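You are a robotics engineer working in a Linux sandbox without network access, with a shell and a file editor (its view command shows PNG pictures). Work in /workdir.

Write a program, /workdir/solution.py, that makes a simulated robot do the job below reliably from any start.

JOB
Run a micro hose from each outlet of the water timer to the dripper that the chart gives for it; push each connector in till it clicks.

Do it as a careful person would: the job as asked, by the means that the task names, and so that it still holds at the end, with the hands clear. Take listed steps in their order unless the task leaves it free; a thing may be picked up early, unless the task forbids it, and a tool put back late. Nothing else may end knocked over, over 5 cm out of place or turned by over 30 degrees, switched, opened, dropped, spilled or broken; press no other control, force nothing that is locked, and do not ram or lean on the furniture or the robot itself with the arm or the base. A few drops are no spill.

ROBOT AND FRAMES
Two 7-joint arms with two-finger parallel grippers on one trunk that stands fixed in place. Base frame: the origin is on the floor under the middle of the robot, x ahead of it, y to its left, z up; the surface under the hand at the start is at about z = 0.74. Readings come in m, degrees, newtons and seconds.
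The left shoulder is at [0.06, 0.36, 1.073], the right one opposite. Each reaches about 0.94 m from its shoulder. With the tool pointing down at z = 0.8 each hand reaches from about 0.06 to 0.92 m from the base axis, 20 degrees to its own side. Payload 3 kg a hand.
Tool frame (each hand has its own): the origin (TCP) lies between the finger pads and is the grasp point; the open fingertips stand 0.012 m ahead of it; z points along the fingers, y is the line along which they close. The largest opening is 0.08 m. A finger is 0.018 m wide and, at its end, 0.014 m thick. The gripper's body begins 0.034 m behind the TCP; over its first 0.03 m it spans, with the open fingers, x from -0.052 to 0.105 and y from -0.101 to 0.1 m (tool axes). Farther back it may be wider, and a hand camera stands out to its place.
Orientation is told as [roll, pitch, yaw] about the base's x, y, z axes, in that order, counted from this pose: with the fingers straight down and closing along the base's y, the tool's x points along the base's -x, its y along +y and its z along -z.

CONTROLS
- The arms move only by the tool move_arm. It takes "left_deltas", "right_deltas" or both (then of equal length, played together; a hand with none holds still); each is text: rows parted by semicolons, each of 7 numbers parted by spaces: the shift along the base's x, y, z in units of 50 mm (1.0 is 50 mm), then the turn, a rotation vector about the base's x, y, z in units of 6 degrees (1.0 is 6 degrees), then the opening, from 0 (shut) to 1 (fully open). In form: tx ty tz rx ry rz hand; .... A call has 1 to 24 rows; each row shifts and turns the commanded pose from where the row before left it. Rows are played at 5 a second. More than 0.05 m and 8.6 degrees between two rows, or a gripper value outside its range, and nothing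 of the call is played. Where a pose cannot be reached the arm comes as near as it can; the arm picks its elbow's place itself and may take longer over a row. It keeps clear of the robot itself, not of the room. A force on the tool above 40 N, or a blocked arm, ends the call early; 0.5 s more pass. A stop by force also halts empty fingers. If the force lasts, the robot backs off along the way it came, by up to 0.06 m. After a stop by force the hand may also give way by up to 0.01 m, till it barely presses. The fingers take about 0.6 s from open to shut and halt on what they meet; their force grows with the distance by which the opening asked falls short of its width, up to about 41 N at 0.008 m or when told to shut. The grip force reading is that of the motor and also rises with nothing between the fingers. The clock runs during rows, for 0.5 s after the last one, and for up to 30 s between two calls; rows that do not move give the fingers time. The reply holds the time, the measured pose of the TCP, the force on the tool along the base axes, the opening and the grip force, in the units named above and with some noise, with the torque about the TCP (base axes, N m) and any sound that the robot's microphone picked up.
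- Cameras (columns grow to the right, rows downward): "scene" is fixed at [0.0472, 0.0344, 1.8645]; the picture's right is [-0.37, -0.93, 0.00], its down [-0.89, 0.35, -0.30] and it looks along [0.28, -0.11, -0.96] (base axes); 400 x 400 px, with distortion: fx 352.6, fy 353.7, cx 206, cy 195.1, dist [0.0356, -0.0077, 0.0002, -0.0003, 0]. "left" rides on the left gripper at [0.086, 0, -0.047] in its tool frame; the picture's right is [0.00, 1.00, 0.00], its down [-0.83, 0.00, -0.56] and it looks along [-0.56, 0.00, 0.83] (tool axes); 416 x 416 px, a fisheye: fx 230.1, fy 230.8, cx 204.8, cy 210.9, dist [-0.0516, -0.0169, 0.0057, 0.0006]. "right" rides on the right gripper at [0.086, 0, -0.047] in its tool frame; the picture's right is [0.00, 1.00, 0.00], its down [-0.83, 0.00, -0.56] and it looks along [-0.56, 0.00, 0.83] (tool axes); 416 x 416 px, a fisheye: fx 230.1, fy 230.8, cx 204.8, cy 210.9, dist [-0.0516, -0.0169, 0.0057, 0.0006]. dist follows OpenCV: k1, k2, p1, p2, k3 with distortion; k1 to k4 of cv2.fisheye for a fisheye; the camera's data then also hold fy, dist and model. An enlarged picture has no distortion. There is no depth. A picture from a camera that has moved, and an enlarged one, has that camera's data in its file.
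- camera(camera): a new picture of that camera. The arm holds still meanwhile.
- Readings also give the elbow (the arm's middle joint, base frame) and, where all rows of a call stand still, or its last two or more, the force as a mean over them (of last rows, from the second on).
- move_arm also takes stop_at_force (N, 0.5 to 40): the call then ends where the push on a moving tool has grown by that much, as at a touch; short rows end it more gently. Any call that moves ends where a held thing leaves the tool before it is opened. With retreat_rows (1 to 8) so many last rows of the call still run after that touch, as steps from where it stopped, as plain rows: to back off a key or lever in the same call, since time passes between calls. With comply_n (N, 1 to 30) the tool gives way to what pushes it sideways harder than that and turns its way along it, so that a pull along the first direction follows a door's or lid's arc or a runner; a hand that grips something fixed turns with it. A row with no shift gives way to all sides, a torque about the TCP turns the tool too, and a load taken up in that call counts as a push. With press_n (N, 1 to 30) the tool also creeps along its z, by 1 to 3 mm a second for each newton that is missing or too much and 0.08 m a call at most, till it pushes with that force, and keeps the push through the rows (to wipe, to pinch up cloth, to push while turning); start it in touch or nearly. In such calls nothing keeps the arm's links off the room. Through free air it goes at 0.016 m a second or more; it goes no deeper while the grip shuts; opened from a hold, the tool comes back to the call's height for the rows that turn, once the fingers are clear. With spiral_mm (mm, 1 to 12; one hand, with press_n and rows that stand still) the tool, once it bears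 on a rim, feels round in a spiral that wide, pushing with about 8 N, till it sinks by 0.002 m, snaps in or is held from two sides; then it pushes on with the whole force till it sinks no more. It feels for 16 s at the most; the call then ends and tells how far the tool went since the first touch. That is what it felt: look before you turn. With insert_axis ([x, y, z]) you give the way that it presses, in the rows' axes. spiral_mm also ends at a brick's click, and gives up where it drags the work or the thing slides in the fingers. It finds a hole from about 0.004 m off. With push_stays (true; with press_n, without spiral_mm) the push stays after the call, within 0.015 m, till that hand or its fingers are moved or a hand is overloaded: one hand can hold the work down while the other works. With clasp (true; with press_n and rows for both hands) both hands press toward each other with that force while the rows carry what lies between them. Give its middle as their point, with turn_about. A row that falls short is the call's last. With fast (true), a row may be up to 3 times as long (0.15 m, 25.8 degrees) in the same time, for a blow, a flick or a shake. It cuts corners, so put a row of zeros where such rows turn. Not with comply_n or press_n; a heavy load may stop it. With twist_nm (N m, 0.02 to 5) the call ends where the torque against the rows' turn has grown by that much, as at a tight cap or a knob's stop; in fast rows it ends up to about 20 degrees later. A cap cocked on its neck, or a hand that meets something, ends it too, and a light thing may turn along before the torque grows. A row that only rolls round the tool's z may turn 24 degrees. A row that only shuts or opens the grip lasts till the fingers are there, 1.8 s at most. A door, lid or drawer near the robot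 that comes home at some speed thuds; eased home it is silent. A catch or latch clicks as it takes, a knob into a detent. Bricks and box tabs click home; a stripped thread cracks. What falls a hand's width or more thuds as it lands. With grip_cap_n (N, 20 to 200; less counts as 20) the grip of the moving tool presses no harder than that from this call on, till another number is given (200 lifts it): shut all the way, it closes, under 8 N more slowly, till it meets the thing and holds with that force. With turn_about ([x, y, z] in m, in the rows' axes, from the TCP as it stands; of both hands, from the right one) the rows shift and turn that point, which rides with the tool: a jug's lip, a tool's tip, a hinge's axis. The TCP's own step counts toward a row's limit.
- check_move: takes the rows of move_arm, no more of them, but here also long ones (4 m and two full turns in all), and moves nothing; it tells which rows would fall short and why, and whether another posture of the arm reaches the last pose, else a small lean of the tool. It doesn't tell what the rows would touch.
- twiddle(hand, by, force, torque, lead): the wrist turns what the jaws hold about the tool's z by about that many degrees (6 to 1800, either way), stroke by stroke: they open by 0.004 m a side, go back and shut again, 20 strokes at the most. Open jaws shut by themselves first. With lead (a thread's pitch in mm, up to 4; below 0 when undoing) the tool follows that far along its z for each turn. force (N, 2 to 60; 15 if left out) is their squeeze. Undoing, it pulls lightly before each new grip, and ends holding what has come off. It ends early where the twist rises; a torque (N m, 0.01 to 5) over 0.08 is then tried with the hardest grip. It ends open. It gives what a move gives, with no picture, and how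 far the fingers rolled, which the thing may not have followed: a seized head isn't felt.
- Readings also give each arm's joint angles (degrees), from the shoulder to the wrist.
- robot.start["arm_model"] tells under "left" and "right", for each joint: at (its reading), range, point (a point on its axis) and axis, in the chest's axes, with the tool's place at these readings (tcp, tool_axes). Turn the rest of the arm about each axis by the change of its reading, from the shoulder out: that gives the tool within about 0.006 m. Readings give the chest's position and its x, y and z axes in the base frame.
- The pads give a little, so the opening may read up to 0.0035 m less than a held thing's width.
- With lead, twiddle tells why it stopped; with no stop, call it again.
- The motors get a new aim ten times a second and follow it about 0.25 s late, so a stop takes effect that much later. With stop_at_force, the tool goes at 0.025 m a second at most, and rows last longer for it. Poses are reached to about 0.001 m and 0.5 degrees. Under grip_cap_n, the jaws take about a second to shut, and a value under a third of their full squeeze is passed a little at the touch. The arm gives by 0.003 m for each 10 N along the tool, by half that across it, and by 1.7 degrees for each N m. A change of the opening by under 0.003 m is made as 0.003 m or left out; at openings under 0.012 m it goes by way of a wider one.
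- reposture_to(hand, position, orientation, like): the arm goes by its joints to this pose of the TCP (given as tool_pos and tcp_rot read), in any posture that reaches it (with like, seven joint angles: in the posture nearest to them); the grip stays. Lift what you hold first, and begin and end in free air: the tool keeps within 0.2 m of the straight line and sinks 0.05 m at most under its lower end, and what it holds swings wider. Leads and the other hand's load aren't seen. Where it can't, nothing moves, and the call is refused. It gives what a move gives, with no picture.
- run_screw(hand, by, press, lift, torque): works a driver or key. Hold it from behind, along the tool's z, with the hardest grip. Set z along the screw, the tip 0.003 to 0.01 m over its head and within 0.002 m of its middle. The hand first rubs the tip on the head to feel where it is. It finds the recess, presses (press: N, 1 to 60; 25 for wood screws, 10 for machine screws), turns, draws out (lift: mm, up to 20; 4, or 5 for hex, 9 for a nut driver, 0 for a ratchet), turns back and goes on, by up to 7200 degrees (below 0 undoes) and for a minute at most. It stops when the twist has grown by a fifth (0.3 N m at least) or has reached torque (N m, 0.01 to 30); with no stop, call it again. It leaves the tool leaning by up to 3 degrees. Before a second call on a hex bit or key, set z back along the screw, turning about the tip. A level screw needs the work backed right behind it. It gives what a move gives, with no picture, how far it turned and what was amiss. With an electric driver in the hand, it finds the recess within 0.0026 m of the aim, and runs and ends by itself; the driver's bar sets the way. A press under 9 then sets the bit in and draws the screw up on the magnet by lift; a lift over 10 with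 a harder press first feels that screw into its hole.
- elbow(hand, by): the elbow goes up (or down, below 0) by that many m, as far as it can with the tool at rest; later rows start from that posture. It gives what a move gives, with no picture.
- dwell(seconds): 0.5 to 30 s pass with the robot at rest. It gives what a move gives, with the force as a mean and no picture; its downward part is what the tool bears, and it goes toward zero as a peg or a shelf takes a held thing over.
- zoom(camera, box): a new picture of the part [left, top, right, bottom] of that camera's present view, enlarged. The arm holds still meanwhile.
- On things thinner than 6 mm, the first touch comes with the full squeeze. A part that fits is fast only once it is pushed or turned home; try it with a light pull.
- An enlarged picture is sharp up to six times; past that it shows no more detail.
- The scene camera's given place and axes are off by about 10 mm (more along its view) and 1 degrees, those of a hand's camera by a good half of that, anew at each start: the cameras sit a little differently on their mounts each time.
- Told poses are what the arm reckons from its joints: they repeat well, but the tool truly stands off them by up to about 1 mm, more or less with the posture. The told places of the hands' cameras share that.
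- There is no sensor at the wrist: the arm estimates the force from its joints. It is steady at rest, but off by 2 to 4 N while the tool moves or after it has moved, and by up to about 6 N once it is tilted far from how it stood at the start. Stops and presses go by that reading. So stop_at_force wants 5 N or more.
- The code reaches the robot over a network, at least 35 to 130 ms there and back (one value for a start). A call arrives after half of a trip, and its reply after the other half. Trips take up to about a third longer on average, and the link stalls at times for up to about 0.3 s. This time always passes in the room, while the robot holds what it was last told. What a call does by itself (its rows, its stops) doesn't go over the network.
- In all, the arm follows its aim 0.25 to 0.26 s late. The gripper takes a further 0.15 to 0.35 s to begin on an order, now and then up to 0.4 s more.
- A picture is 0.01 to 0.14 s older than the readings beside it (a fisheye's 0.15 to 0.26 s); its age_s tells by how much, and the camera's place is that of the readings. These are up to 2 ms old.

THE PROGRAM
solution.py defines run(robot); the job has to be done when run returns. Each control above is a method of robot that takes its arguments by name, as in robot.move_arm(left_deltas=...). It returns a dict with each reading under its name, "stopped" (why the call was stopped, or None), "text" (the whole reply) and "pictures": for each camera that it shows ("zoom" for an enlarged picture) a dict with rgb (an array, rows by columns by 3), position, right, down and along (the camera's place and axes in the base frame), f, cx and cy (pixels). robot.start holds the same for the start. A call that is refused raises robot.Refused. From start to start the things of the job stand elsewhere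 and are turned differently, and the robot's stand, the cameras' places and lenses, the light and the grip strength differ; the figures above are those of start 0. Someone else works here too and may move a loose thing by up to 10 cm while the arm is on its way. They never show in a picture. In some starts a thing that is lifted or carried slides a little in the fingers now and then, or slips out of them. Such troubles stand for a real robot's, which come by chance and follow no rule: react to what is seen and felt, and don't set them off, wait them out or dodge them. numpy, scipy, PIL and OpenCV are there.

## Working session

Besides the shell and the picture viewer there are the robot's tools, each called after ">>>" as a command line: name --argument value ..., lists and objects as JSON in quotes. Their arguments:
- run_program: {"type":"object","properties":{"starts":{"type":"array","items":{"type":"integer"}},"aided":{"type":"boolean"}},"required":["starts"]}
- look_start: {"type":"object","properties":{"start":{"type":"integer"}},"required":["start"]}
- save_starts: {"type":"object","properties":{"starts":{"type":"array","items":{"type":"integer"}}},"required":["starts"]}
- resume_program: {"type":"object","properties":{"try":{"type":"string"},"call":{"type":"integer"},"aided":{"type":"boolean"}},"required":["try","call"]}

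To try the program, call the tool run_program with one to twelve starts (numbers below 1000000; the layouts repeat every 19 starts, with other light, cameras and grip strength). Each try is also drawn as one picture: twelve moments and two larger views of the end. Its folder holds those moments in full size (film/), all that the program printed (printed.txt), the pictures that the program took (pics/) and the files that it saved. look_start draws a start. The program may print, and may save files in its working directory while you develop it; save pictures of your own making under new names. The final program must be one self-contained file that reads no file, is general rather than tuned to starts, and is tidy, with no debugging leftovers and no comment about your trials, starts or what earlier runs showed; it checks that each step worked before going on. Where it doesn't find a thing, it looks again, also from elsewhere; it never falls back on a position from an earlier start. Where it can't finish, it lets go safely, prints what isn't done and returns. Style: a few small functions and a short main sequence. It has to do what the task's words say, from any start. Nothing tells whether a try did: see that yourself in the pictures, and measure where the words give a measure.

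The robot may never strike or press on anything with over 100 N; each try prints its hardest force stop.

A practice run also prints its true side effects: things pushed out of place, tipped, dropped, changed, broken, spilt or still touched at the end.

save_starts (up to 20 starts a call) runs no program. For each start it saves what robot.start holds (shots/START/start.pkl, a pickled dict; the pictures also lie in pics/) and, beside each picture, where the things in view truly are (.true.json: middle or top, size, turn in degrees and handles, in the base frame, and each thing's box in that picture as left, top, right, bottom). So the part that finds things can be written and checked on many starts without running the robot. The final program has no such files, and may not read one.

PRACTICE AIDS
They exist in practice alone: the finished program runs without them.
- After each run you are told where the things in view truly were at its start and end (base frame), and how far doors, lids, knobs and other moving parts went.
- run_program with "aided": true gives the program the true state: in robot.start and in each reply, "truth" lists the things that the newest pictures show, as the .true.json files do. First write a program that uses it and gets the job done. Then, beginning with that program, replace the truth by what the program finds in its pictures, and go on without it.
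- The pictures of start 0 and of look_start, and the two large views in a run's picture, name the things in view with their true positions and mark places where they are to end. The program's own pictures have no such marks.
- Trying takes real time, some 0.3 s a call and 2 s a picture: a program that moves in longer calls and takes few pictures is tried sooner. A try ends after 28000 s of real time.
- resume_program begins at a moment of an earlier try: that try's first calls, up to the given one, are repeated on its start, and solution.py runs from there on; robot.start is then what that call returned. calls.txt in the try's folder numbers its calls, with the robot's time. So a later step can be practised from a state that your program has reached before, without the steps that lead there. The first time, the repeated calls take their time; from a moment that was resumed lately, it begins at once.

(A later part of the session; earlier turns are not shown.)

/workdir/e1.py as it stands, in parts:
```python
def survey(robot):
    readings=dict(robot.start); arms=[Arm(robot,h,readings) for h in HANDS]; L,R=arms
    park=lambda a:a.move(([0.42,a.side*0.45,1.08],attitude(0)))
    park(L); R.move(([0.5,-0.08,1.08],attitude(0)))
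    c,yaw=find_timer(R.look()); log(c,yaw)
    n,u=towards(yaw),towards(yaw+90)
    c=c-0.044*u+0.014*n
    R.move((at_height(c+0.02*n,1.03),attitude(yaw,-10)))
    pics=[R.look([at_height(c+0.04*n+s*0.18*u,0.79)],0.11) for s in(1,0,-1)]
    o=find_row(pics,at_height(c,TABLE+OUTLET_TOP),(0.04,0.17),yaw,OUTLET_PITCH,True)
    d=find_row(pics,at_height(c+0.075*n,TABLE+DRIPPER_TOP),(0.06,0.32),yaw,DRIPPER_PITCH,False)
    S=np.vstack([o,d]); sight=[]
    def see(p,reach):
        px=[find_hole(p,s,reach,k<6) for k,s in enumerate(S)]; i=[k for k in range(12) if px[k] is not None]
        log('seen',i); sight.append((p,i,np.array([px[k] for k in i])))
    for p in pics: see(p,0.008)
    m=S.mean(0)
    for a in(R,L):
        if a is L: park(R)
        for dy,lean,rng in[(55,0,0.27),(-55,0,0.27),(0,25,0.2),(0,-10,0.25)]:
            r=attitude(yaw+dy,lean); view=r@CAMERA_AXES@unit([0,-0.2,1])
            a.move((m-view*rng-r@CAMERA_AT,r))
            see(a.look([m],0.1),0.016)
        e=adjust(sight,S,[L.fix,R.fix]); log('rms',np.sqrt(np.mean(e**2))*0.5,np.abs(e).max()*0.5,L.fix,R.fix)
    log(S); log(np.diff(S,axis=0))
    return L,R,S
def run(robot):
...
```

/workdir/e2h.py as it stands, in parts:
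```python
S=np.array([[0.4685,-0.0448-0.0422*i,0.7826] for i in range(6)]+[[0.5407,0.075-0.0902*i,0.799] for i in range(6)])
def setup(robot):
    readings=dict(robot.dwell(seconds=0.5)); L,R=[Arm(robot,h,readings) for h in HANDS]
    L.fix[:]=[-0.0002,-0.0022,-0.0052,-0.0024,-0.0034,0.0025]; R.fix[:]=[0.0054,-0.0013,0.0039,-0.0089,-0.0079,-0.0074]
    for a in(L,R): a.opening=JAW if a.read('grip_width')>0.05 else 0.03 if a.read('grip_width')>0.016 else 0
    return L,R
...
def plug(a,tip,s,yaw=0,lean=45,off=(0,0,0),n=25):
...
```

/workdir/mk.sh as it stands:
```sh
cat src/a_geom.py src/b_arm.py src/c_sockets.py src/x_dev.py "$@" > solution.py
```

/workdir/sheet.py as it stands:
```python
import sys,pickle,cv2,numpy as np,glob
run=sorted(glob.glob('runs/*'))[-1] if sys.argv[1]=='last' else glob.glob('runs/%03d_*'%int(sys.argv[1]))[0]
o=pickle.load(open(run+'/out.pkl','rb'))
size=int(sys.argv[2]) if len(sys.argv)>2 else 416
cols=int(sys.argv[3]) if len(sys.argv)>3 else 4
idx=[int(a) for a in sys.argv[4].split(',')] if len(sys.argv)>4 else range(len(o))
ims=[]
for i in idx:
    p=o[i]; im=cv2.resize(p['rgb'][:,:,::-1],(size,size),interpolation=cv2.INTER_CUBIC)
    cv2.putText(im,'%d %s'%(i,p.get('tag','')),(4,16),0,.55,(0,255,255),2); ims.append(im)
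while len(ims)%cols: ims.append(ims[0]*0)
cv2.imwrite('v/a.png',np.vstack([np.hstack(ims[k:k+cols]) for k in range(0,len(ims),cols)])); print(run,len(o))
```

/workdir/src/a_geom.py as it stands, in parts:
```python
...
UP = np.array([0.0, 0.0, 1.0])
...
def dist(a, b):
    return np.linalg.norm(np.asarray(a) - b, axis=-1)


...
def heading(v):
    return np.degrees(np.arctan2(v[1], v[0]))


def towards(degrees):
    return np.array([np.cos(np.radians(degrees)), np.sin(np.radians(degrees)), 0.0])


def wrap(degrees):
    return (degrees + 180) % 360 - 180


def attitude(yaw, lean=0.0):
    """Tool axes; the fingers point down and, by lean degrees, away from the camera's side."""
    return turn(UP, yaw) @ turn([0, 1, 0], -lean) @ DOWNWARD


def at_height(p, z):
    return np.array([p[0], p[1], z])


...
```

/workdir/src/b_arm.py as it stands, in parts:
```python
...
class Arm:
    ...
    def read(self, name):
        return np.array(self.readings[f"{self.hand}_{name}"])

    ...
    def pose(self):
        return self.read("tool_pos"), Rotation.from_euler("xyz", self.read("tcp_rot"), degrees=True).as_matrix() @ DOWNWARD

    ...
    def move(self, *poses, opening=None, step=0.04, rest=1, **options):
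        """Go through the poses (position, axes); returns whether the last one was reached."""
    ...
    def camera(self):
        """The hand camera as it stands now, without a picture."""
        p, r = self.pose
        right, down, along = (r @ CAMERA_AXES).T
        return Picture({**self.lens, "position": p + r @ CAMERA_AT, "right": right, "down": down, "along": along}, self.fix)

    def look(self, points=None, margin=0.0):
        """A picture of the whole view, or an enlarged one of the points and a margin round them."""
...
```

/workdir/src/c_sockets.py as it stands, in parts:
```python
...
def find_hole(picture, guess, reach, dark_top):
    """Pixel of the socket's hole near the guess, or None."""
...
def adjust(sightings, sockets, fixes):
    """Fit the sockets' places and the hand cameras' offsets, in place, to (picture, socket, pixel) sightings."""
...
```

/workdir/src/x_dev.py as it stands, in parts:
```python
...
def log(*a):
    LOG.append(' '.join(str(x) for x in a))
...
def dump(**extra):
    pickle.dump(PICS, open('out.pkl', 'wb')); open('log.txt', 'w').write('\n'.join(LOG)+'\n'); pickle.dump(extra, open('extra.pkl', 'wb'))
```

```bash
cd /workdir; cat $(ls -d runs/* | tail -1)/log.txt | cut -c1-330; python3 sheet.py last 416 4
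```

```text
    repo l 37.2 [0.4203, 0.1003, 1.0001] [0.1, 0.1, 0.0] F [-1.5, 0.4, -1.3] w 0.0236 q [23, -12, 13, 144, 4, 49, 33] 
    move l 38.7 [0.3998, 0.0941, 0.8698] [-0.2, -0.1, 0.0] F [-1.4, 0.5, 2.4] w 0.0296 q [23, 3, 15, 151, -2, 26, 39] 
    move l 41.1 [0.3666, 0.093, 0.8065] [-0.2, 45.0, -6.0] F [-0.6, -0.1, -0.3] w 0.0296 q [20, 28, 12, 125, 15, 69, 17] 
    move l 42.9 [0.3671, 0.093, 0.7601] [0.1, 45.2, -5.7] F [-3.8, 1.6, 15.3] w 0.0296 q [21, 35, 12, 123, 14, 64, 17] 
    move l 44.6 [0.3678, 0.0921, 0.76] [0.3, 45.1, -5.5] F [-2.4, 0.7, 11.8] w 0.0137 q [21, 35, 12, 123, 14, 64, 17] 
    move l 47.3 [0.3669, 0.0925, 0.9064] [-0.1, -0.2, -5.7] F [-0.1, 0.3, 0.5] w 0.0136 q [24, -7, 18, 155, 4, 32, 32] 
    move l 51.5 [0.458, -0.0453, 0.852] [-0.1, -45.2, -0.2] F [-2.5, 1.0, -0.7] w 0.0136 q [116, 50, -63, 138, -12, -5, 83] 
    move l 53.1 [0.4586, -0.045, 0.8146] [-0.1, -45.1, -0.1] F [-0.4, 0.1, 1.0] w 0.0136 q [112, 55, -59, 136, -10, -8, 85] 
    move l 67.5 [0.4513, -0.0474, 0.8] [-0.6, -45.9, 0.7] F [-2.3, -0.4, 1.9] w 0.0138 q [113, 58, -57, 136, -6, -8, 85] ['the left tool went since the first touch: [-0.0074, -0.0023, -0.0111]', 'stopped in row 3 (left hand): it sank and bears again, or is held from two sides; the commanded pose is now the measured one']
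sunk [ 7.9  2.6 11.6] ['stopped', 'text', 'time_s', 'the left tool went since the first touch', 'stopped in row 3 (left hand)', 'pictures']
    move l 68.5 [0.4514, -0.0474, 0.7999] [-0.6, -45.8, 0.7] F [-2.0, -1.1, 0.4] w 0.0238 q [113, 58, -57, 136, -6, -8, 85] 
    move l 70.2 [0.4236, -0.0474, 0.8277] [0.1, -44.8, 0.0] F [-0.4, 0.5, -0.6] w 0.0238 q [120, 52, -61, 140, -6, -5, 84] 
    move l 71.7 [0.3671, -0.0473, 0.9435] [0.1, -44.7, 0.0] F [-1.6, 0.7, -0.8] w 0.0238 q [148, 41, -85, 149, -6, 10, 77] 
    move l 73.7 [0.4208, 0.0002, 1.0494] [-0.1, 0.2, -0.1] F [1.1, -0.1, 0.3] w 0.0238 q [157, 12, -115, 128, 14, 59, 35] 
runs/011_start3 8
```

View /workdir/v/a.png

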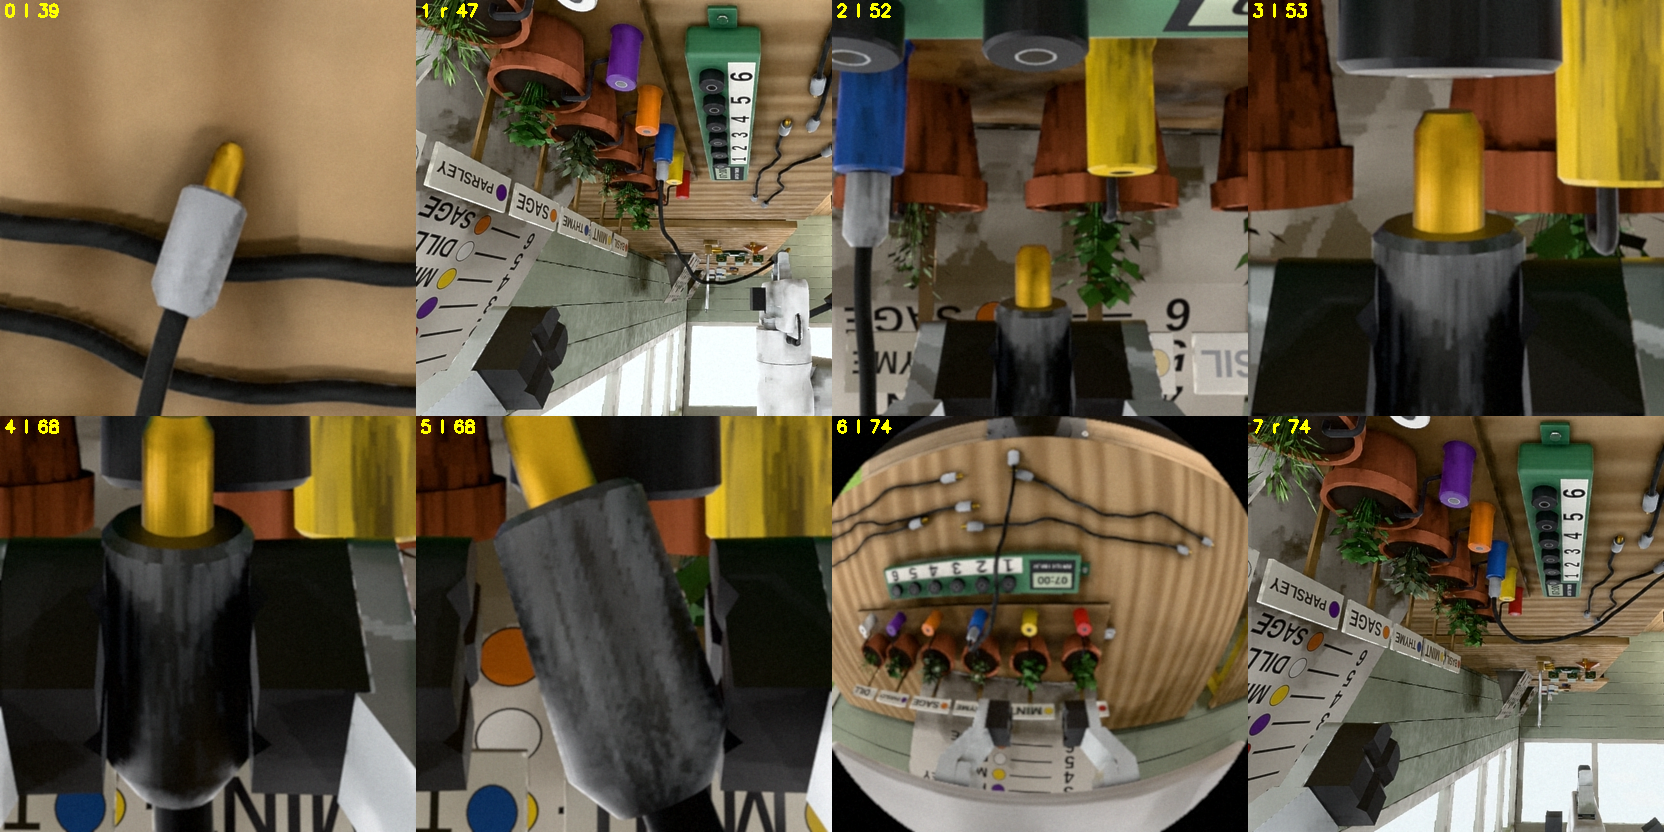

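```bash
cd /workdir; cat runs/011_start3/calls.txt | sed -n 28,36p; cat > e2.py <<'EOF'
def run(robot):
  try:
    L,R=setup(robot); a=L
    t=robot.camera(camera='left')['truth']
    c=min([x for x in t if x['name']=='hose connector'],key=lambda x:dist(x['centre'],L.pose[0])); log(c,L.pose[0])
    tilt=c['tilt']; tilt=180-tilt if tilt>90 else tilt
    d=np.array([-np.sin(np.radians(tilt)),0,-np.cos(np.radians(tilt))])
    p,r=L.pose; tip=r.T@(np.array(c['centre'])+0.0185*d-p)
    plug(L,tip,S[0],lean=45+tilt)
    L.move(([0.42,0.0,1.05],attitude(0)))
    L.look(); R.look([S[8]+0.05*UP],0.2)
  finally: dump()
EOF
sh mk.sh e2h.py e2.py
```

```text
28 47.3 s move_arm
29 47.4 s zoom
30 51.5 s move_arm
31 51.6 s zoom
32 53.1 s move_arm
33 53.2 s zoom
34 67.5 s move_arm
35 67.6 s zoom
36 68.5 s move_arm
```

>>> resume_program --try "011_start3" --call 30 --aided true

```text
start 3: the program ran to its end; ended at 75 s after 17 calls; force stops 1, the hardest at 47 N; side effects: none; picture: runs/012_start3/film.png
truly, at the start (base frame, m): micro hose middle [0.268, 0.085, 0.744]; hose connector middle [0.28, 0.271, 0.747], turned 176.0 degrees; hose connector middle [0.257, -0.101, 0.747], turned 176.0 degrees; micro hose middle [0.288, -0.318, 0.744]; hose connector middle [0.289, -0.131, 0.747], turned 179.0 degrees; hose connector middle [0.287, -0.505, 0.747], turned 179.0 degrees; micro hose middle [0.356, 0.144, 0.744]; hose connector middle [0.377, 0.329, 0.747], turned 173.0 degrees; hose connector middle [0.334, -0.042, 0.747], turned 173.0 degrees; micro hose middle [0.335, -0.294, 0.744]; hose connector middle [0.344, -0.108, 0.747], turned 177.0 degrees; hose connector middle [0.327, -0.481, 0.747], turned 177.0 degrees; micro hose middle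 [0.39, 0.083, 0.744]; hose connector middle [0.402, 0.27, 0.747], turned 176.0 degrees; hose connector middle [0.379, -0.103, 0.747], turned 176.0 degrees; micro hose middle [0.376, -0.385, 0.744]
truly, at the end (base frame, m): micro hose middle [0.473, 0.007, 0.832]; hose connector middle [0.352, 0.103, 0.75], turned 64.0 degrees; hose connector middle [0.54, -0.105, 0.808], turned -179.0 degrees; micro hose middle [0.288, -0.318, 0.744]; hose connector middle [0.289, -0.131, 0.747], turned 179.0 degrees; hose connector middle [0.287, -0.505, 0.747], turned 179.0 degrees; micro hose middle [0.348, 0.15, 0.744]; hose connector middle [0.374, 0.332, 0.748], turned -10.0 degrees; hose connector middle [0.299, -0.024, 0.748], turned -25.0 degrees; micro hose middle [0.335, -0.294, 0.744]; hose connector middle [0.344, -0.108, 0.747], turned 177.0 degrees; hose connector middle [0.327, -0.481, 0.747], turned 177.0 degrees; micro hose middle [0.387, 0.084, 0.744]; hose connector middle [0.402, 0.27, 0.747], turned 176.0 degrees; hose connector middle [0.378, -0.103, 0.748], turned 178.0 degrees; micro hose middle [0.376, -0.385, 0.744]
```

```bash
cd /workdir; cat $(ls -d runs/* | tail -1)/log.txt | cut -c1-330; python3 sheet.py last 416 3 1,4,5
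```

```text
{'name': 'hose connector', 'centre': [0.54, -0.105, 0.808], 'size': [0.014, 0.014, 0.037], 'yaw': -179.0, 'tilt': 0, 'foot_top_z': [0.789, 0.826]} [ 0.4585 -0.0452  0.8382]
    move l 54.8 [0.3736, 0.015, 0.822] [0.6, -44.9, -0.6] F [-2.6, 0.4, -0.5] w 0.0 q [127, 50, -52, 151, 42, -12, 46] 
    move l 56.5 [0.3741, 0.0151, 0.7851] [0.6, -44.9, -0.6] F [-2.6, 1.0, 1.3] w 0.0 q [120, 53, -45, 148, 42, -16, 49] 
    move l 67.0 [0.3726, 0.0173, 0.76] [-1.3, -37.1, -3.1] F [-1.2, 1.1, 3.3] w 0.0 q [104, 46, -35, 149, 31, -22, 47] ['the left tool went since the first touch: [-0.0007, 0.0018, -0.012]', 'stops so far: 1, the hardest at 47 N', 'stopped in row 3 (left hand): the force on the tool passed its limit at 47 N (the readings are fro
sunk [ 0.7861 -2.5742 22.478 ] ['stopped', 'text', 'time_s', 'the left tool went since the first touch', 'stops so far', 'stopped in row 3 (left hand)', 'truth', 'pictures']
    move l 69.1 [0.3726, 0.0172, 0.7607] [-1.2, -37.1, -3.1] F [-2.3, 0.7, 0.6] w 0.0238 q [104, 46, -35, 149, 31, -22, 47] ['stops so far: 1, the hardest at 47 N']
    move l 70.7 [0.3451, 0.0175, 0.7873] [0.2, -44.8, 0.0] F [-2.3, 0.6, -1.8] w 0.024 q [127, 53, -46, 150, 46, -14, 49] ['stops so far: 1, the hardest at 47 N']
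    move l 73.1 [0.2882, 0.017, 0.9038] [0.2, -44.8, 0.0] F [-0.9, 0.6, -1.0] w 0.024 q [126, 28, -41, 139, 122, -32, -37] ['stops so far: 1, the hardest at 47 N']
    move l 74.4 [0.3362, 0.0119, 0.9552] [-0.2, -29.1, 0.2] F [-1.7, 1.5, -0.7] w 0.024 q [118, 21, -56, 124, 163, -33, -101] ['left hand out of reach, approached as far as the arm can: row 3 (row 3: joint 5, 6 at its end (1 is at the shoulder); short by 0.028 m and 6.0 degrees)', 'stops so far: 1, the hardest at 47 N']
runs/012_start3 6
```

View /workdir/v/a.png

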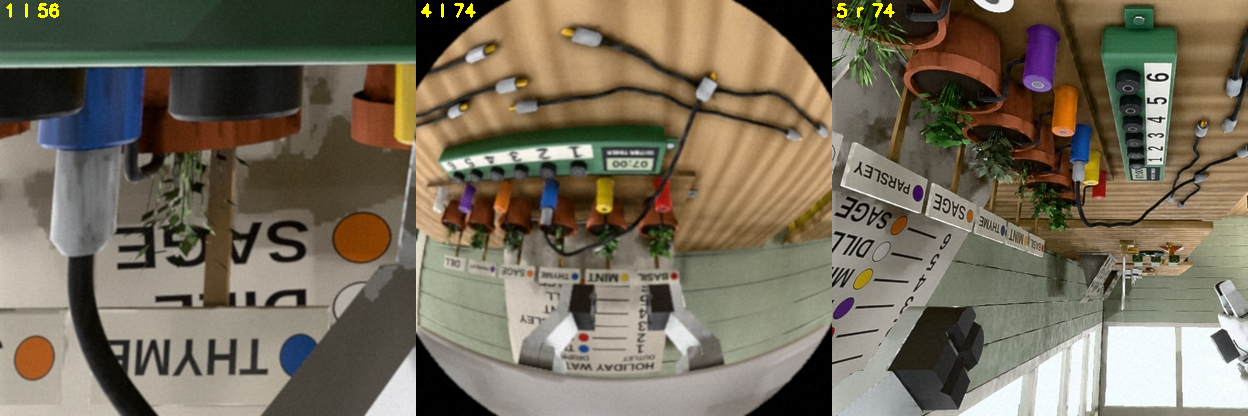

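```bash
cd /workdir; sed -i 's/^OUTLET_TOP, OUTLET_PITCH = .*/OUTLET_TOP, OUTLET_PITCH = 0.043, 0.042/; s/^DRIPPER_TOP, DRIPPER_PITCH = .*/DRIPPER_TOP, DRIPPER_PITCH = 0.059, 0.090/; s/^BARREL_R, BARREL, PIN_R, PIN = .*/BARREL_R, BARREL, PIN_R, PIN = 0.007, 0.027, 0.003, 0.010/' src/a_geom.py
python3 - <<'EOF'
s=open('e1.py').read()
s=s[:s.index('def run(')]
s=s.replace('''    log(S); log(np.diff(S,axis=0))
''','''    sight2=[]
    for p,_,_ in sight:
        px=[find_hole(p,s,0.004,k<6) for k,s in enumerate(S)]; i=[k for k in range(12) if px[k] is not None]
        if i: sight2.append((p,i,np.array([px[k] for k in i])))
    e=adjust(sight2,S,[L.fix,R.fix]); log('rms',np.sqrt(np.mean(e**2))*0.5,np.abs(e).max()*0.5,L.fix,R.fix)
''').replace("log('seen',i); sight.append(","log('seen',i)\n        if i: sight.append(")
open('e1h.py','w').write(s)
EOF
cat > e3.py <<'EOF'
def run(robot):
  X={}
  try:
    L,R,S=survey(robot); X.update(S=S,fix={'left':L.fix,'right':R.fix})
    c=S[:6].mean(0); yaw=heading(S[0]-S[5])-90; n,u=towards(yaw),towards(yaw+90)
    park=lambda a:a.move(([0.42,a.side*0.45,1.08],attitude(0)))
    L.move((at_height(c-0.02*n,1.05),attitude(yaw,45))); X['chart']=L.look().index
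    X['over']=[]; X['truth']={}
    L.move((at_height(c-0.02*n+0.27*u,1.02),attitude(yaw,-15)))
    R.move((at_height(c-0.02*n-0.27*u,1.02),attitude(yaw,-15)))
    for a in(L,R):
        X['over'].append(a.look().index)
        for k in(0.12,0.38):
            X['over'].append(a.look([at_height(c-0.13*n+a.side*k*u,0.747)],0.15).index)
        for t in robot.camera(camera=a.hand)['truth']:
            if t['name']=='hose connector': X['truth'][tuple(t['centre'])]=t
    park(R)
    C=[t for t in X['truth'].values() if abs((np.array(t['centre'])-c)@u)<0.2 and abs(wrap(2*t['yaw']))<50 and t['centre'][2]<0.7475]
    C=sorted(C,key=lambda t:t['centre'][0])
    H=[t for t in robot.start['truth'] if t['name']=='micro hose']
    for t in C:
        p=np.array(t['centre']); e=min([q for h in H for q in h['corners']],key=lambda q:dist(q,p))
        d=towards(t['yaw']+90); d*=np.sign(d@(p-e))
        if d[1]<0 and dist(e,p)<0.025: break
    X['pick']=(p,d); a=L
    front=p+d*0.0085; r=attitude(heading(-d),-45); tcp=at_height(front-d*0.018,0.7565)
    path=[(at_height(tcp,0.9),attitude(heading(-d))),(tcp+0.04*UP,r),(tcp,r),(tcp+0.15*UP,r),(S[8]+0.03*UP,attitude(yaw,45)),([1.2,0,0.9],attitude(0))]
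    rows=[]; p0,r0=a.aim
    for p1,r1 in path:
        rows.append(' '.join('%.4f'%v for v in[*((p1-p0)/0.05),*(Rotation.from_matrix(r1@r0.T).as_rotvec(degrees=True)/6),0.4])); p0,r0=p1,r1
    rep=robot.check_move(left_deltas=';'.join(rows)); log({k:v for k,v in rep.items() if k!='truth'})
    a.move(path[0],opening=0.028); X['close']=[a.look([p],0.04).index]
    a.move(path[1]); X['close'].append(a.look([p],0.035).index)
    a.move(path[2],step=0.012); a.move(opening=0,rest=0)
    X['hand']=[]
    for pose in[None,path[3],(S[8]+0.1*UP-0.1*n,attitude(yaw,45))]:
        if pose: a.move(pose)
        q,r=a.pose; X['hand'].append(a.look([q+r@[0.007,0,0.019]],0.01).index)
        X.setdefault('ht',[]).append([t for t in robot.camera(camera='left')['truth'] if t['name']=='hose connector' and dist(t['centre'],q)<0.03])
  finally: dump(**X)
EOF
sh mk.sh e1h.py e3.py
```

```text
(no output)
```

>>> run_program --starts '[0,1,8,11,16,12]' --aided true

```text
start 0: the program ran to its end; ended at 61 s after 54 calls; force stops 0; side effects: dw plug0b is still touched; picture: runs/013_start0/film.png
truly, at the start (base frame, m): micro hose middle [0.238, 0.249, 0.744]; hose connector middle [0.258, 0.434, 0.747], turned 172.0 degrees; hose connector middle [0.218, 0.063, 0.747], turned 172.0 degrees; micro hose middle [0.223, -0.343, 0.744]; hose connector middle [0.249, -0.158, 0.747], turned 167.0 degrees; hose connector middle [0.204, -0.529, 0.747], turned 171.0 degrees; micro hose middle [0.256, 0.095, 0.744]; hose connector middle [0.306, 0.272, 0.747], turned 97.0 degrees; hose connector middle [0.234, -0.09, 0.747], turned 175.0 degrees; micro hose middle [0.35, -0.299, 0.746]; hose connector middle [0.271, -0.132, 0.747], turned 17.0 degrees; hose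 connector middle [0.476, -0.427, 0.748], turned -121.0 degrees; micro hose middle [0.314, 0.161, 0.744]; hose connector middle [0.315, 0.347, 0.747], turned 179.0 degrees; hose connector middle [0.312, -0.025, 0.747], turned 179.0 degrees; micro hose middle [0.33, -0.278, 0.744]
truly, at the end (base frame, m): micro hose middle [0.352, 0.118, 0.867]; hose connector middle [0.283, 0.242, 0.752], turned 22.0 degrees; hose connector middle [0.399, -0.002, 0.887], turned -180.0 degrees; micro hose middle [0.223, -0.343, 0.744]; hose connector middle [0.249, -0.158, 0.747], turned 167.0 degrees; hose connector middle [0.204, -0.529, 0.747], turned 171.0 degrees; micro hose middle [0.256, 0.095, 0.744]; hose connector middle [0.306, 0.272, 0.748], turned 157.0 degrees; hose connector middle [0.234, -0.09, 0.747], turned 177.0 degrees; micro hose middle [0.35, -0.299, 0.746]; hose connector middle [0.271, -0.132, 0.747], turned 17.0 degrees; hose connector middle [0.476, -0.427, 0.748], turned -121.0 degrees; micro hose middle [0.314, 0.161, 0.744]; hose connector middle [0.315, 0.347, 0.747], turned 179.0 degrees; hose connector middle [0.312, -0.025, 0.747], turned 179.0 degrees; micro hose middle [0.33, -0.278, 0.744]

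start 1: the program ran to its end; ended at 63 s after 54 calls; force stops 0; side effects: dw plug0b is still touched; picture: runs/013_start1/film.png
truly, at the start (base frame, m): micro hose middle [0.36, 0.148, 0.746]; hose connector middle [0.413, 0.326, 0.747], turned 165.0 degrees; hose connector middle [0.311, -0.031, 0.747], turned -158.0 degrees; micro hose middle [0.288, -0.373, 0.746]; hose connector middle [0.305, -0.189, 0.748], turned -98.0 degrees; hose connector middle [0.275, -0.559, 0.747], turned 177.0 degrees; micro hose middle [0.347, 0.085, 0.747]; hose connector middle [0.366, 0.269, 0.747], turned 176.0 degrees; hose connector middle [0.283, -0.081, 0.749], turned -116.0 degrees; micro hose middle [0.308, -0.347, 0.744]; hose connector middle [0.263, -0.167, 0.747], turned -165.0 degrees; hose connector middle [0.348, -0.529, 0.747], turned -165.0 degrees; micro hose middle [0.345, 0.012, 0.748]; hose connector middle [0.274, 0.174, 0.748], turned -32.0 degrees; hose connector middle [0.344, -0.169, 0.747], turned 166.0 degrees; micro hose middle [0.416, -0.424, 0.744]
truly, at the end (base frame, m): micro hose middle [0.433, 0.097, 0.831]; hose connector middle [0.391, 0.241, 0.748], turned 18.0 degrees; hose connector middle [0.45, -0.015, 0.885], turned 175.0 degrees; micro hose middle [0.288, -0.373, 0.746]; hose connector middle [0.305, -0.189, 0.748], turned -98.0 degrees; hose connector middle [0.275, -0.559, 0.747], turned 177.0 degrees; micro hose middle [0.356, 0.083, 0.744]; hose connector middle [0.366, 0.27, 0.748], turned -177.0 degrees; hose connector middle [0.32, -0.099, 0.748], turned -14.0 degrees; micro hose middle [0.308, -0.347, 0.744]; hose connector middle [0.263, -0.167, 0.747], turned -165.0 degrees; hose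 connector middle [0.348, -0.529, 0.747], turned -165.0 degrees; micro hose middle [0.413, 0.009, 0.772]; hose connector middle [0.407, 0.167, 0.754], turned 6.0 degrees; hose connector middle [0.348, -0.157, 0.748], turned 152.0 degrees; micro hose middle [0.416, -0.424, 0.744]

start 8: the program ran to its end; ended at 65 s after 54 calls; force stops 0; side effects: dw plug0b is still touched; picture: runs/013_start8/film.png
truly, at the start (base frame, m): micro hose middle [0.24, 0.117, 0.744]; hose connector middle [0.241, 0.304, 0.747], turned 179.0 degrees; hose connector middle [0.238, -0.069, 0.747], turned 179.0 degrees; micro hose middle [0.215, -0.331, 0.744]; hose connector middle [0.207, -0.145, 0.747], turned -178.0 degrees; hose connector middle [0.223, -0.518, 0.747], turned -178.0 degrees; micro hose middle [0.292, 0.148, 0.744]; hose connector middle [0.291, 0.335, 0.747], turned 180.0 degrees; hose connector middle [0.293, -0.038, 0.747], turned 180.0 degrees; micro hose middle [0.258, -0.346, 0.744]; hose connector middle [0.249, -0.16, 0.747], turned -178.0 degrees; hose connector middle [0.267, -0.532, 0.747], turned -178.0 degrees; micro hose middle [0.337, 0.09, 0.744]; hose connector middle [0.35, 0.276, 0.747], turned 175.0 degrees; hose connector middle [0.323, -0.096, 0.747], turned 175.0 degrees; micro hose middle [0.314, -0.375, 0.744]
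truly, at the end (base frame, m): micro hose middle [0.355, 0.061, 0.869]; hose connector middle [0.278, 0.176, 0.752], turned 22.0 degrees; hose connector middle [0.4, -0.056, 0.889], turned -180.0 degrees; micro hose middle [0.215, -0.331, 0.744]; hose connector middle [0.207, -0.145, 0.747], turned -178.0 degrees; hose connector middle [0.223, -0.518, 0.747], turned -178.0 degrees; micro hose middle [0.292, 0.148, 0.744]; hose connector middle [0.291, 0.335, 0.747], turned -180.0 degrees; hose connector middle [0.293, -0.038, 0.747], turned -180.0 degrees; micro hose middle [0.258, -0.346, 0.744]; hose connector middle [0.249, -0.16, 0.747], turned -178.0 degrees; hose connector middle [0.267, -0.532, 0.747], turned -178.0 degrees; micro hose middle [0.337, 0.09, 0.744]; hose connector middle [0.35, 0.276, 0.747], turned 175.0 degrees; hose connector middle [0.323, -0.096, 0.747], turned 175.0 degrees; micro hose middle [0.314, -0.375, 0.744]

start 11: the program ran to its end; ended at 65 s after 54 calls; force stops 0; side effects: dw plug0b is still touched; picture: runs/013_start11/film.png
truly, at the start (base frame, m): micro hose middle [0.493, 0.163, 0.746]; hose connector middle [0.459, 0.342, 0.747], turned -67.0 degrees; hose connector middle [0.5, -0.022, 0.747], turned -174.0 degrees; micro hose middle [0.506, -0.344, 0.744]; hose connector middle [0.48, -0.161, 0.747], turned -176.0 degrees; hose connector middle [0.538, -0.527, 0.747], turned -170.0 degrees; micro hose middle [0.494, 0.202, 0.746]; hose connector middle [0.519, 0.387, 0.747], turned 178.0 degrees; hose connector middle [0.454, 0.02, 0.747], turned -138.0 degrees; micro hose middle [0.569, -0.244, 0.746]; hose connector middle [0.497, -0.074, 0.747], turned -164.0 degrees; hose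 connector middle [0.683, -0.384, 0.748], turned -39.0 degrees; micro hose middle [0.579, 0.235, 0.744]; hose connector middle [0.601, 0.42, 0.747], turned 173.0 degrees; hose connector middle [0.558, 0.049, 0.747], turned 173.0 degrees; micro hose middle [0.603, -0.294, 0.744]
truly, at the end (base frame, m): micro hose middle [0.59, 0.104, 0.87]; hose connector middle [0.5, 0.208, 0.752], turned 32.0 degrees; hose connector middle [0.648, -0.006, 0.891], turned -179.0 degrees; micro hose middle [0.506, -0.344, 0.744]; hose connector middle [0.48, -0.161, 0.747], turned -176.0 degrees; hose connector middle [0.538, -0.527, 0.747], turned -170.0 degrees; micro hose middle [0.496, 0.201, 0.744]; hose connector middle [0.454, 0.02, 0.747], turned 165.0 degrees; micro hose middle [0.569, -0.244, 0.746]; hose connector middle [0.497, -0.074, 0.747], turned -164.0 degrees; hose connector middle [0.683, -0.384, 0.748], turned -39.0 degrees; micro hose middle [0.579, 0.235, 0.744]; hose connector middle [0.601, 0.42, 0.747], turned 173.0 degrees; hose connector middle [0.558, 0.049, 0.747], turned 173.0 degrees; micro hose middle [0.603, -0.294, 0.744]; hose connector middle [0.558, -0.113, 0.747], turned -167.0 degrees

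start 16: the program ran to its end; ended at 66 s after 54 calls; force stops 0; side effects: dw plug0b is still touched; picture: runs/013_start16/film.png
truly, at the start (base frame, m): micro hose middle [0.275, 0.078, 0.744]; hose connector middle [0.291, -0.107, 0.747], turned -175.0 degrees; micro hose middle [0.265, -0.44, 0.744]; hose connector middle [0.259, -0.254, 0.747], turned -179.0 degrees; hose connector middle [0.27, -0.627, 0.747], turned -179.0 degrees; micro hose middle [0.368, 0.095, 0.744]; hose connector middle [0.401, 0.278, 0.747], turned 172.0 degrees; hose connector middle [0.336, -0.089, 0.747], turned 171.0 degrees; micro hose middle [0.311, -0.441, 0.746]; hose connector middle [0.338, -0.257, 0.747], turned -90.0 degrees; hose connector middle [0.31, -0.625, 0.747], turned -171.0 degrees; micro hose middle [0.378, 0.021, 0.745]; hose connector middle [0.361, 0.206, 0.748], turned -135.0 degrees; hose connector middle [0.388, -0.165, 0.747], turned 180.0 degrees; micro hose middle [0.324, -0.382, 0.744]; hose connector middle [0.281, -0.204, 0.747], turned -174.0 degrees
truly, at the end (base frame, m): micro hose middle [0.411, -0.035, 0.867]; hose connector middle [0.34, 0.084, 0.752], turned 18.0 degrees; hose connector middle [0.45, -0.154, 0.887], turned -179.0 degrees; micro hose middle [0.265, -0.44, 0.744]; hose connector middle [0.259, -0.254, 0.747], turned -179.0 degrees; hose connector middle [0.27, -0.627, 0.747], turned -179.0 degrees; micro hose middle [0.368, 0.095, 0.744]; hose connector middle [0.401, 0.278, 0.747], turned 172.0 degrees; hose connector middle [0.336, -0.089, 0.747], turned 171.0 degrees; micro hose middle [0.311, -0.441, 0.746]; hose connector middle [0.338, -0.257, 0.747], turned -90.0 degrees; hose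 connector middle [0.31, -0.625, 0.747], turned -171.0 degrees; micro hose middle [0.378, 0.021, 0.745]; hose connector middle [0.361, 0.206, 0.748], turned -135.0 degrees; hose connector middle [0.388, -0.165, 0.747], turned 180.0 degrees; micro hose middle [0.324, -0.382, 0.744]

start 12: the program ran to its end; ended at 64 s after 54 calls; force stops 0; side effects: dw plug0b is still touched; picture: runs/013_start12/film.png
truly, at the start (base frame, m): micro hose middle [0.403, 0.171, 0.746]; hose connector middle [0.466, 0.347, 0.747], turned 162.0 degrees; hose connector middle [0.343, -0.005, 0.747], turned -17.0 degrees; micro hose middle [0.324, -0.292, 0.744]; hose connector middle [0.325, -0.105, 0.747], turned 179.0 degrees; hose connector middle [0.323, -0.478, 0.747], turned 179.0 degrees; micro hose middle [0.367, 0.11, 0.744]; hose connector middle [0.384, 0.29, 0.747], turned 160.0 degrees; hose connector middle [0.37, -0.074, 0.747], turned 175.0 degrees; micro hose middle [0.366, -0.348, 0.744]; hose connector middle [0.368, -0.161, 0.747], turned 179.0 degrees; hose connector middle [0.365, -0.534, 0.747], turned 179.0 degrees; micro hose middle [0.44, 0.101, 0.745]; hose connector middle [0.427, 0.287, 0.748], turned -86.0 degrees; hose connector middle [0.449, -0.084, 0.747], turned -171.0 degrees; micro hose middle [0.412, -0.294, 0.744]
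truly, at the end (base frame, m): micro hose middle [0.483, 0.072, 0.861]; hose connector middle [0.452, 0.215, 0.75], turned -25.0 degrees; hose connector middle [0.5, -0.055, 0.892], turned -166.0 degrees; micro hose middle [0.324, -0.292, 0.744]; hose connector middle [0.325, -0.105, 0.747], turned 179.0 degrees; hose connector middle [0.323, -0.478, 0.747], turned 179.0 degrees; micro hose middle [0.367, 0.11, 0.744]; hose connector middle [0.384, 0.29, 0.748], turned -19.0 degrees; hose connector middle [0.37, -0.074, 0.748], turned -5.0 degrees; micro hose middle [0.366, -0.348, 0.744]; hose connector middle [0.368, -0.161, 0.747], turned 179.0 degrees; hose connector middle [0.365, -0.534, 0.747], turned 179.0 degrees; micro hose middle [0.454, 0.088, 0.754]; hose connector middle [0.43, 0.265, 0.75], turned -57.0 degrees; hose connector middle [0.447, -0.095, 0.748], turned 178.0 degrees; micro hose middle [0.412, -0.294, 0.744]
```

```bash
cd /workdir; for r in runs/013_*; do echo $r; grep -E "rms|text" $r/log.txt | tail -2 | cut -c1-900; done
```

```text
runs/013_start0
rms 0.15690581526960706 0.7205931337131092 [ 0.0061  0.0023  0.0075 -0.0024 -0.0101  0.0012] [ 0.0008 -0.0013  0.0115  0.003   0.0022  0.0021]
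{'stopped': None, 'text': 'left hand would fall short: row 6 (row 6: the arm is stretched; short by 0.349 m and 22.0 degrees; no clear posture reaches the last pose from here)', 'left hand would fall short': 'row 6 (row 6: the arm is stretched; short by 0.349 m and 22.0 degrees; no clear posture reaches the last pose from here)', 'pictures': {}}
runs/013_start1
rms 0.30953999814004624 1.1225749424789444 [ 0.0006 -0.0036  0.0037  0.0045  0.0164  0.0117] [-0.006  -0.0024  0.0101 -0.0103  0.0152  0.0132]
{'stopped': None, 'text': "left hand would fall short: row 1, 6 (row 1: the arm would meet the robot's body; short by 0.003 m and 2.0 degrees; no clear posture reaches the last pose from here)", 'left hand would fall short': "row 1, 6 (row 1: the arm would meet the robot's body; short by 0.003 m and 2.0 degrees; no clear posture reaches the last pose from here)", 'pictures': {}}
runs/013_start11
rms 0.32372186752804133 1.2996626640541245 [-0.0007  0.0003 -0.0066  0.0018 -0.0002  0.0089] [-0.0013  0.0039 -0.0199  0.0034  0.0029 -0.0004]
{'stopped': None, 'text': 'left hand would fall short: row 6 (row 6: the arm is stretched; short by 0.331 m and 32.0 degrees; no clear posture reaches the last pose from here)', 'left hand would fall short': 'row 6 (row 6: the arm is stretched; short by 0.331 m and 32.0 degrees; no clear posture reaches the last pose from here)', 'pictures': {}}
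runs/013_start12
rms 0.19195285705086398 0.6658076663108676 [-0.0037 -0.0015  0.0032  0.0029 -0.0015  0.001 ] [-0.0051  0.0034  0.0052  0.0015  0.0111 -0.0025]
{'stopped': None, 'text': 'left hand would fall short: row 6 (row 6: the arm is stretched; short by 0.357 m and 26.0 degrees; no clear posture reaches the last pose from here)', 'left hand would fall short': 'row 6 (row 6: the arm is stretched; short by 0.357 m and 26.0 degrees; no clear posture reaches the last pose from here)', 'pictures': {}}
runs/013_start16
rms 0.3361086758807656 1.4960592305220333 [-0.003  -0.0055 -0.0035 -0.0036 -0.002   0.0048] [-0.0014  0.0019  0.0127 -0.0085  0.0056 -0.0108]
{'stopped': None, 'text': 'left hand would fall short: row 6 (row 6: the arm is stretched; short by 0.402 m and 27.0 degrees; no clear posture reaches the last pose from here)', 'left hand would fall short': 'row 6 (row 6: the arm is stretched; short by 0.402 m and 27.0 degrees; no clear posture reaches the last pose from here)', 'pictures': {}}
runs/013_start8
rms 0.5073890222668276 2.298291943795028 [-0.0113  0.0027 -0.0025 -0.01    0.0063 -0.0022] [ 0.0037 -0.0073 -0.0057 -0.0098  0.0088  0.0073]
{'stopped': None, 'text': 'left hand would fall short: row 6 (row 6: the arm is stretched; short by 0.363 m and 23.0 degrees; no clear posture reaches the last pose from here)', 'left hand would fall short': 'row 6 (row 6: the arm is stretched; short by 0.363 m and 23.0 degrees; no clear posture reaches the last pose from here)', 'pictures': {}}
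```

```bash
cd /workdir; cat > t3.py <<'EOF'
import pickle,cv2,numpy as np,glob
rows=[]
for r in sorted(glob.glob('runs/013_*')):
    o=pickle.load(open(r+'/out.pkl','rb')); X=pickle.load(open(r+'/extra.pkl','rb'))
    idx=[X['chart'],X['over'][0],X['over'][1],X['close'][0],X['close'][1]]+X['hand'][1:]
    rows.append(np.hstack([cv2.resize(o[i]['rgb'][:,:,::-1],(280,280),interpolation=cv2.INTER_AREA) for i in idx]))
    print(r,[[(t['centre'],t['tilt']) for t in h] for h in X['ht']])
cv2.imwrite('v/a.png',np.vstack(rows))
EOF
python3 t3.py
```

```text
runs/013_start0 [[([0.218, 0.063, 0.747], 90)], [([0.218, 0.063, 0.897], 90)], [([0.399, -0.002, 0.887], 2)]]
runs/013_start1 [[([0.313, -0.035, 0.747], 90)], [([0.313, -0.036, 0.897], 90)], [([0.45, -0.015, 0.885], 1)]]
runs/013_start11 [[([0.499, -0.022, 0.747], 90)], [([0.499, -0.021, 0.897], 92)], [([0.648, -0.006, 0.891], 3)]]
runs/013_start12 [[([0.344, -0.005, 0.748], 90)], [([0.344, -0.005, 0.897], 90)], [([0.5, -0.055, 0.892], 1)]]
runs/013_start16 [[([0.292, -0.107, 0.747], 90)], [([0.291, -0.108, 0.897], 90)], [([0.45, -0.154, 0.887], 1)]]
runs/013_start8 [[([0.238, -0.069, 0.747], 90)], [([0.238, -0.069, 0.898], 90)], [([0.4, -0.056, 0.889], 1)]]
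```

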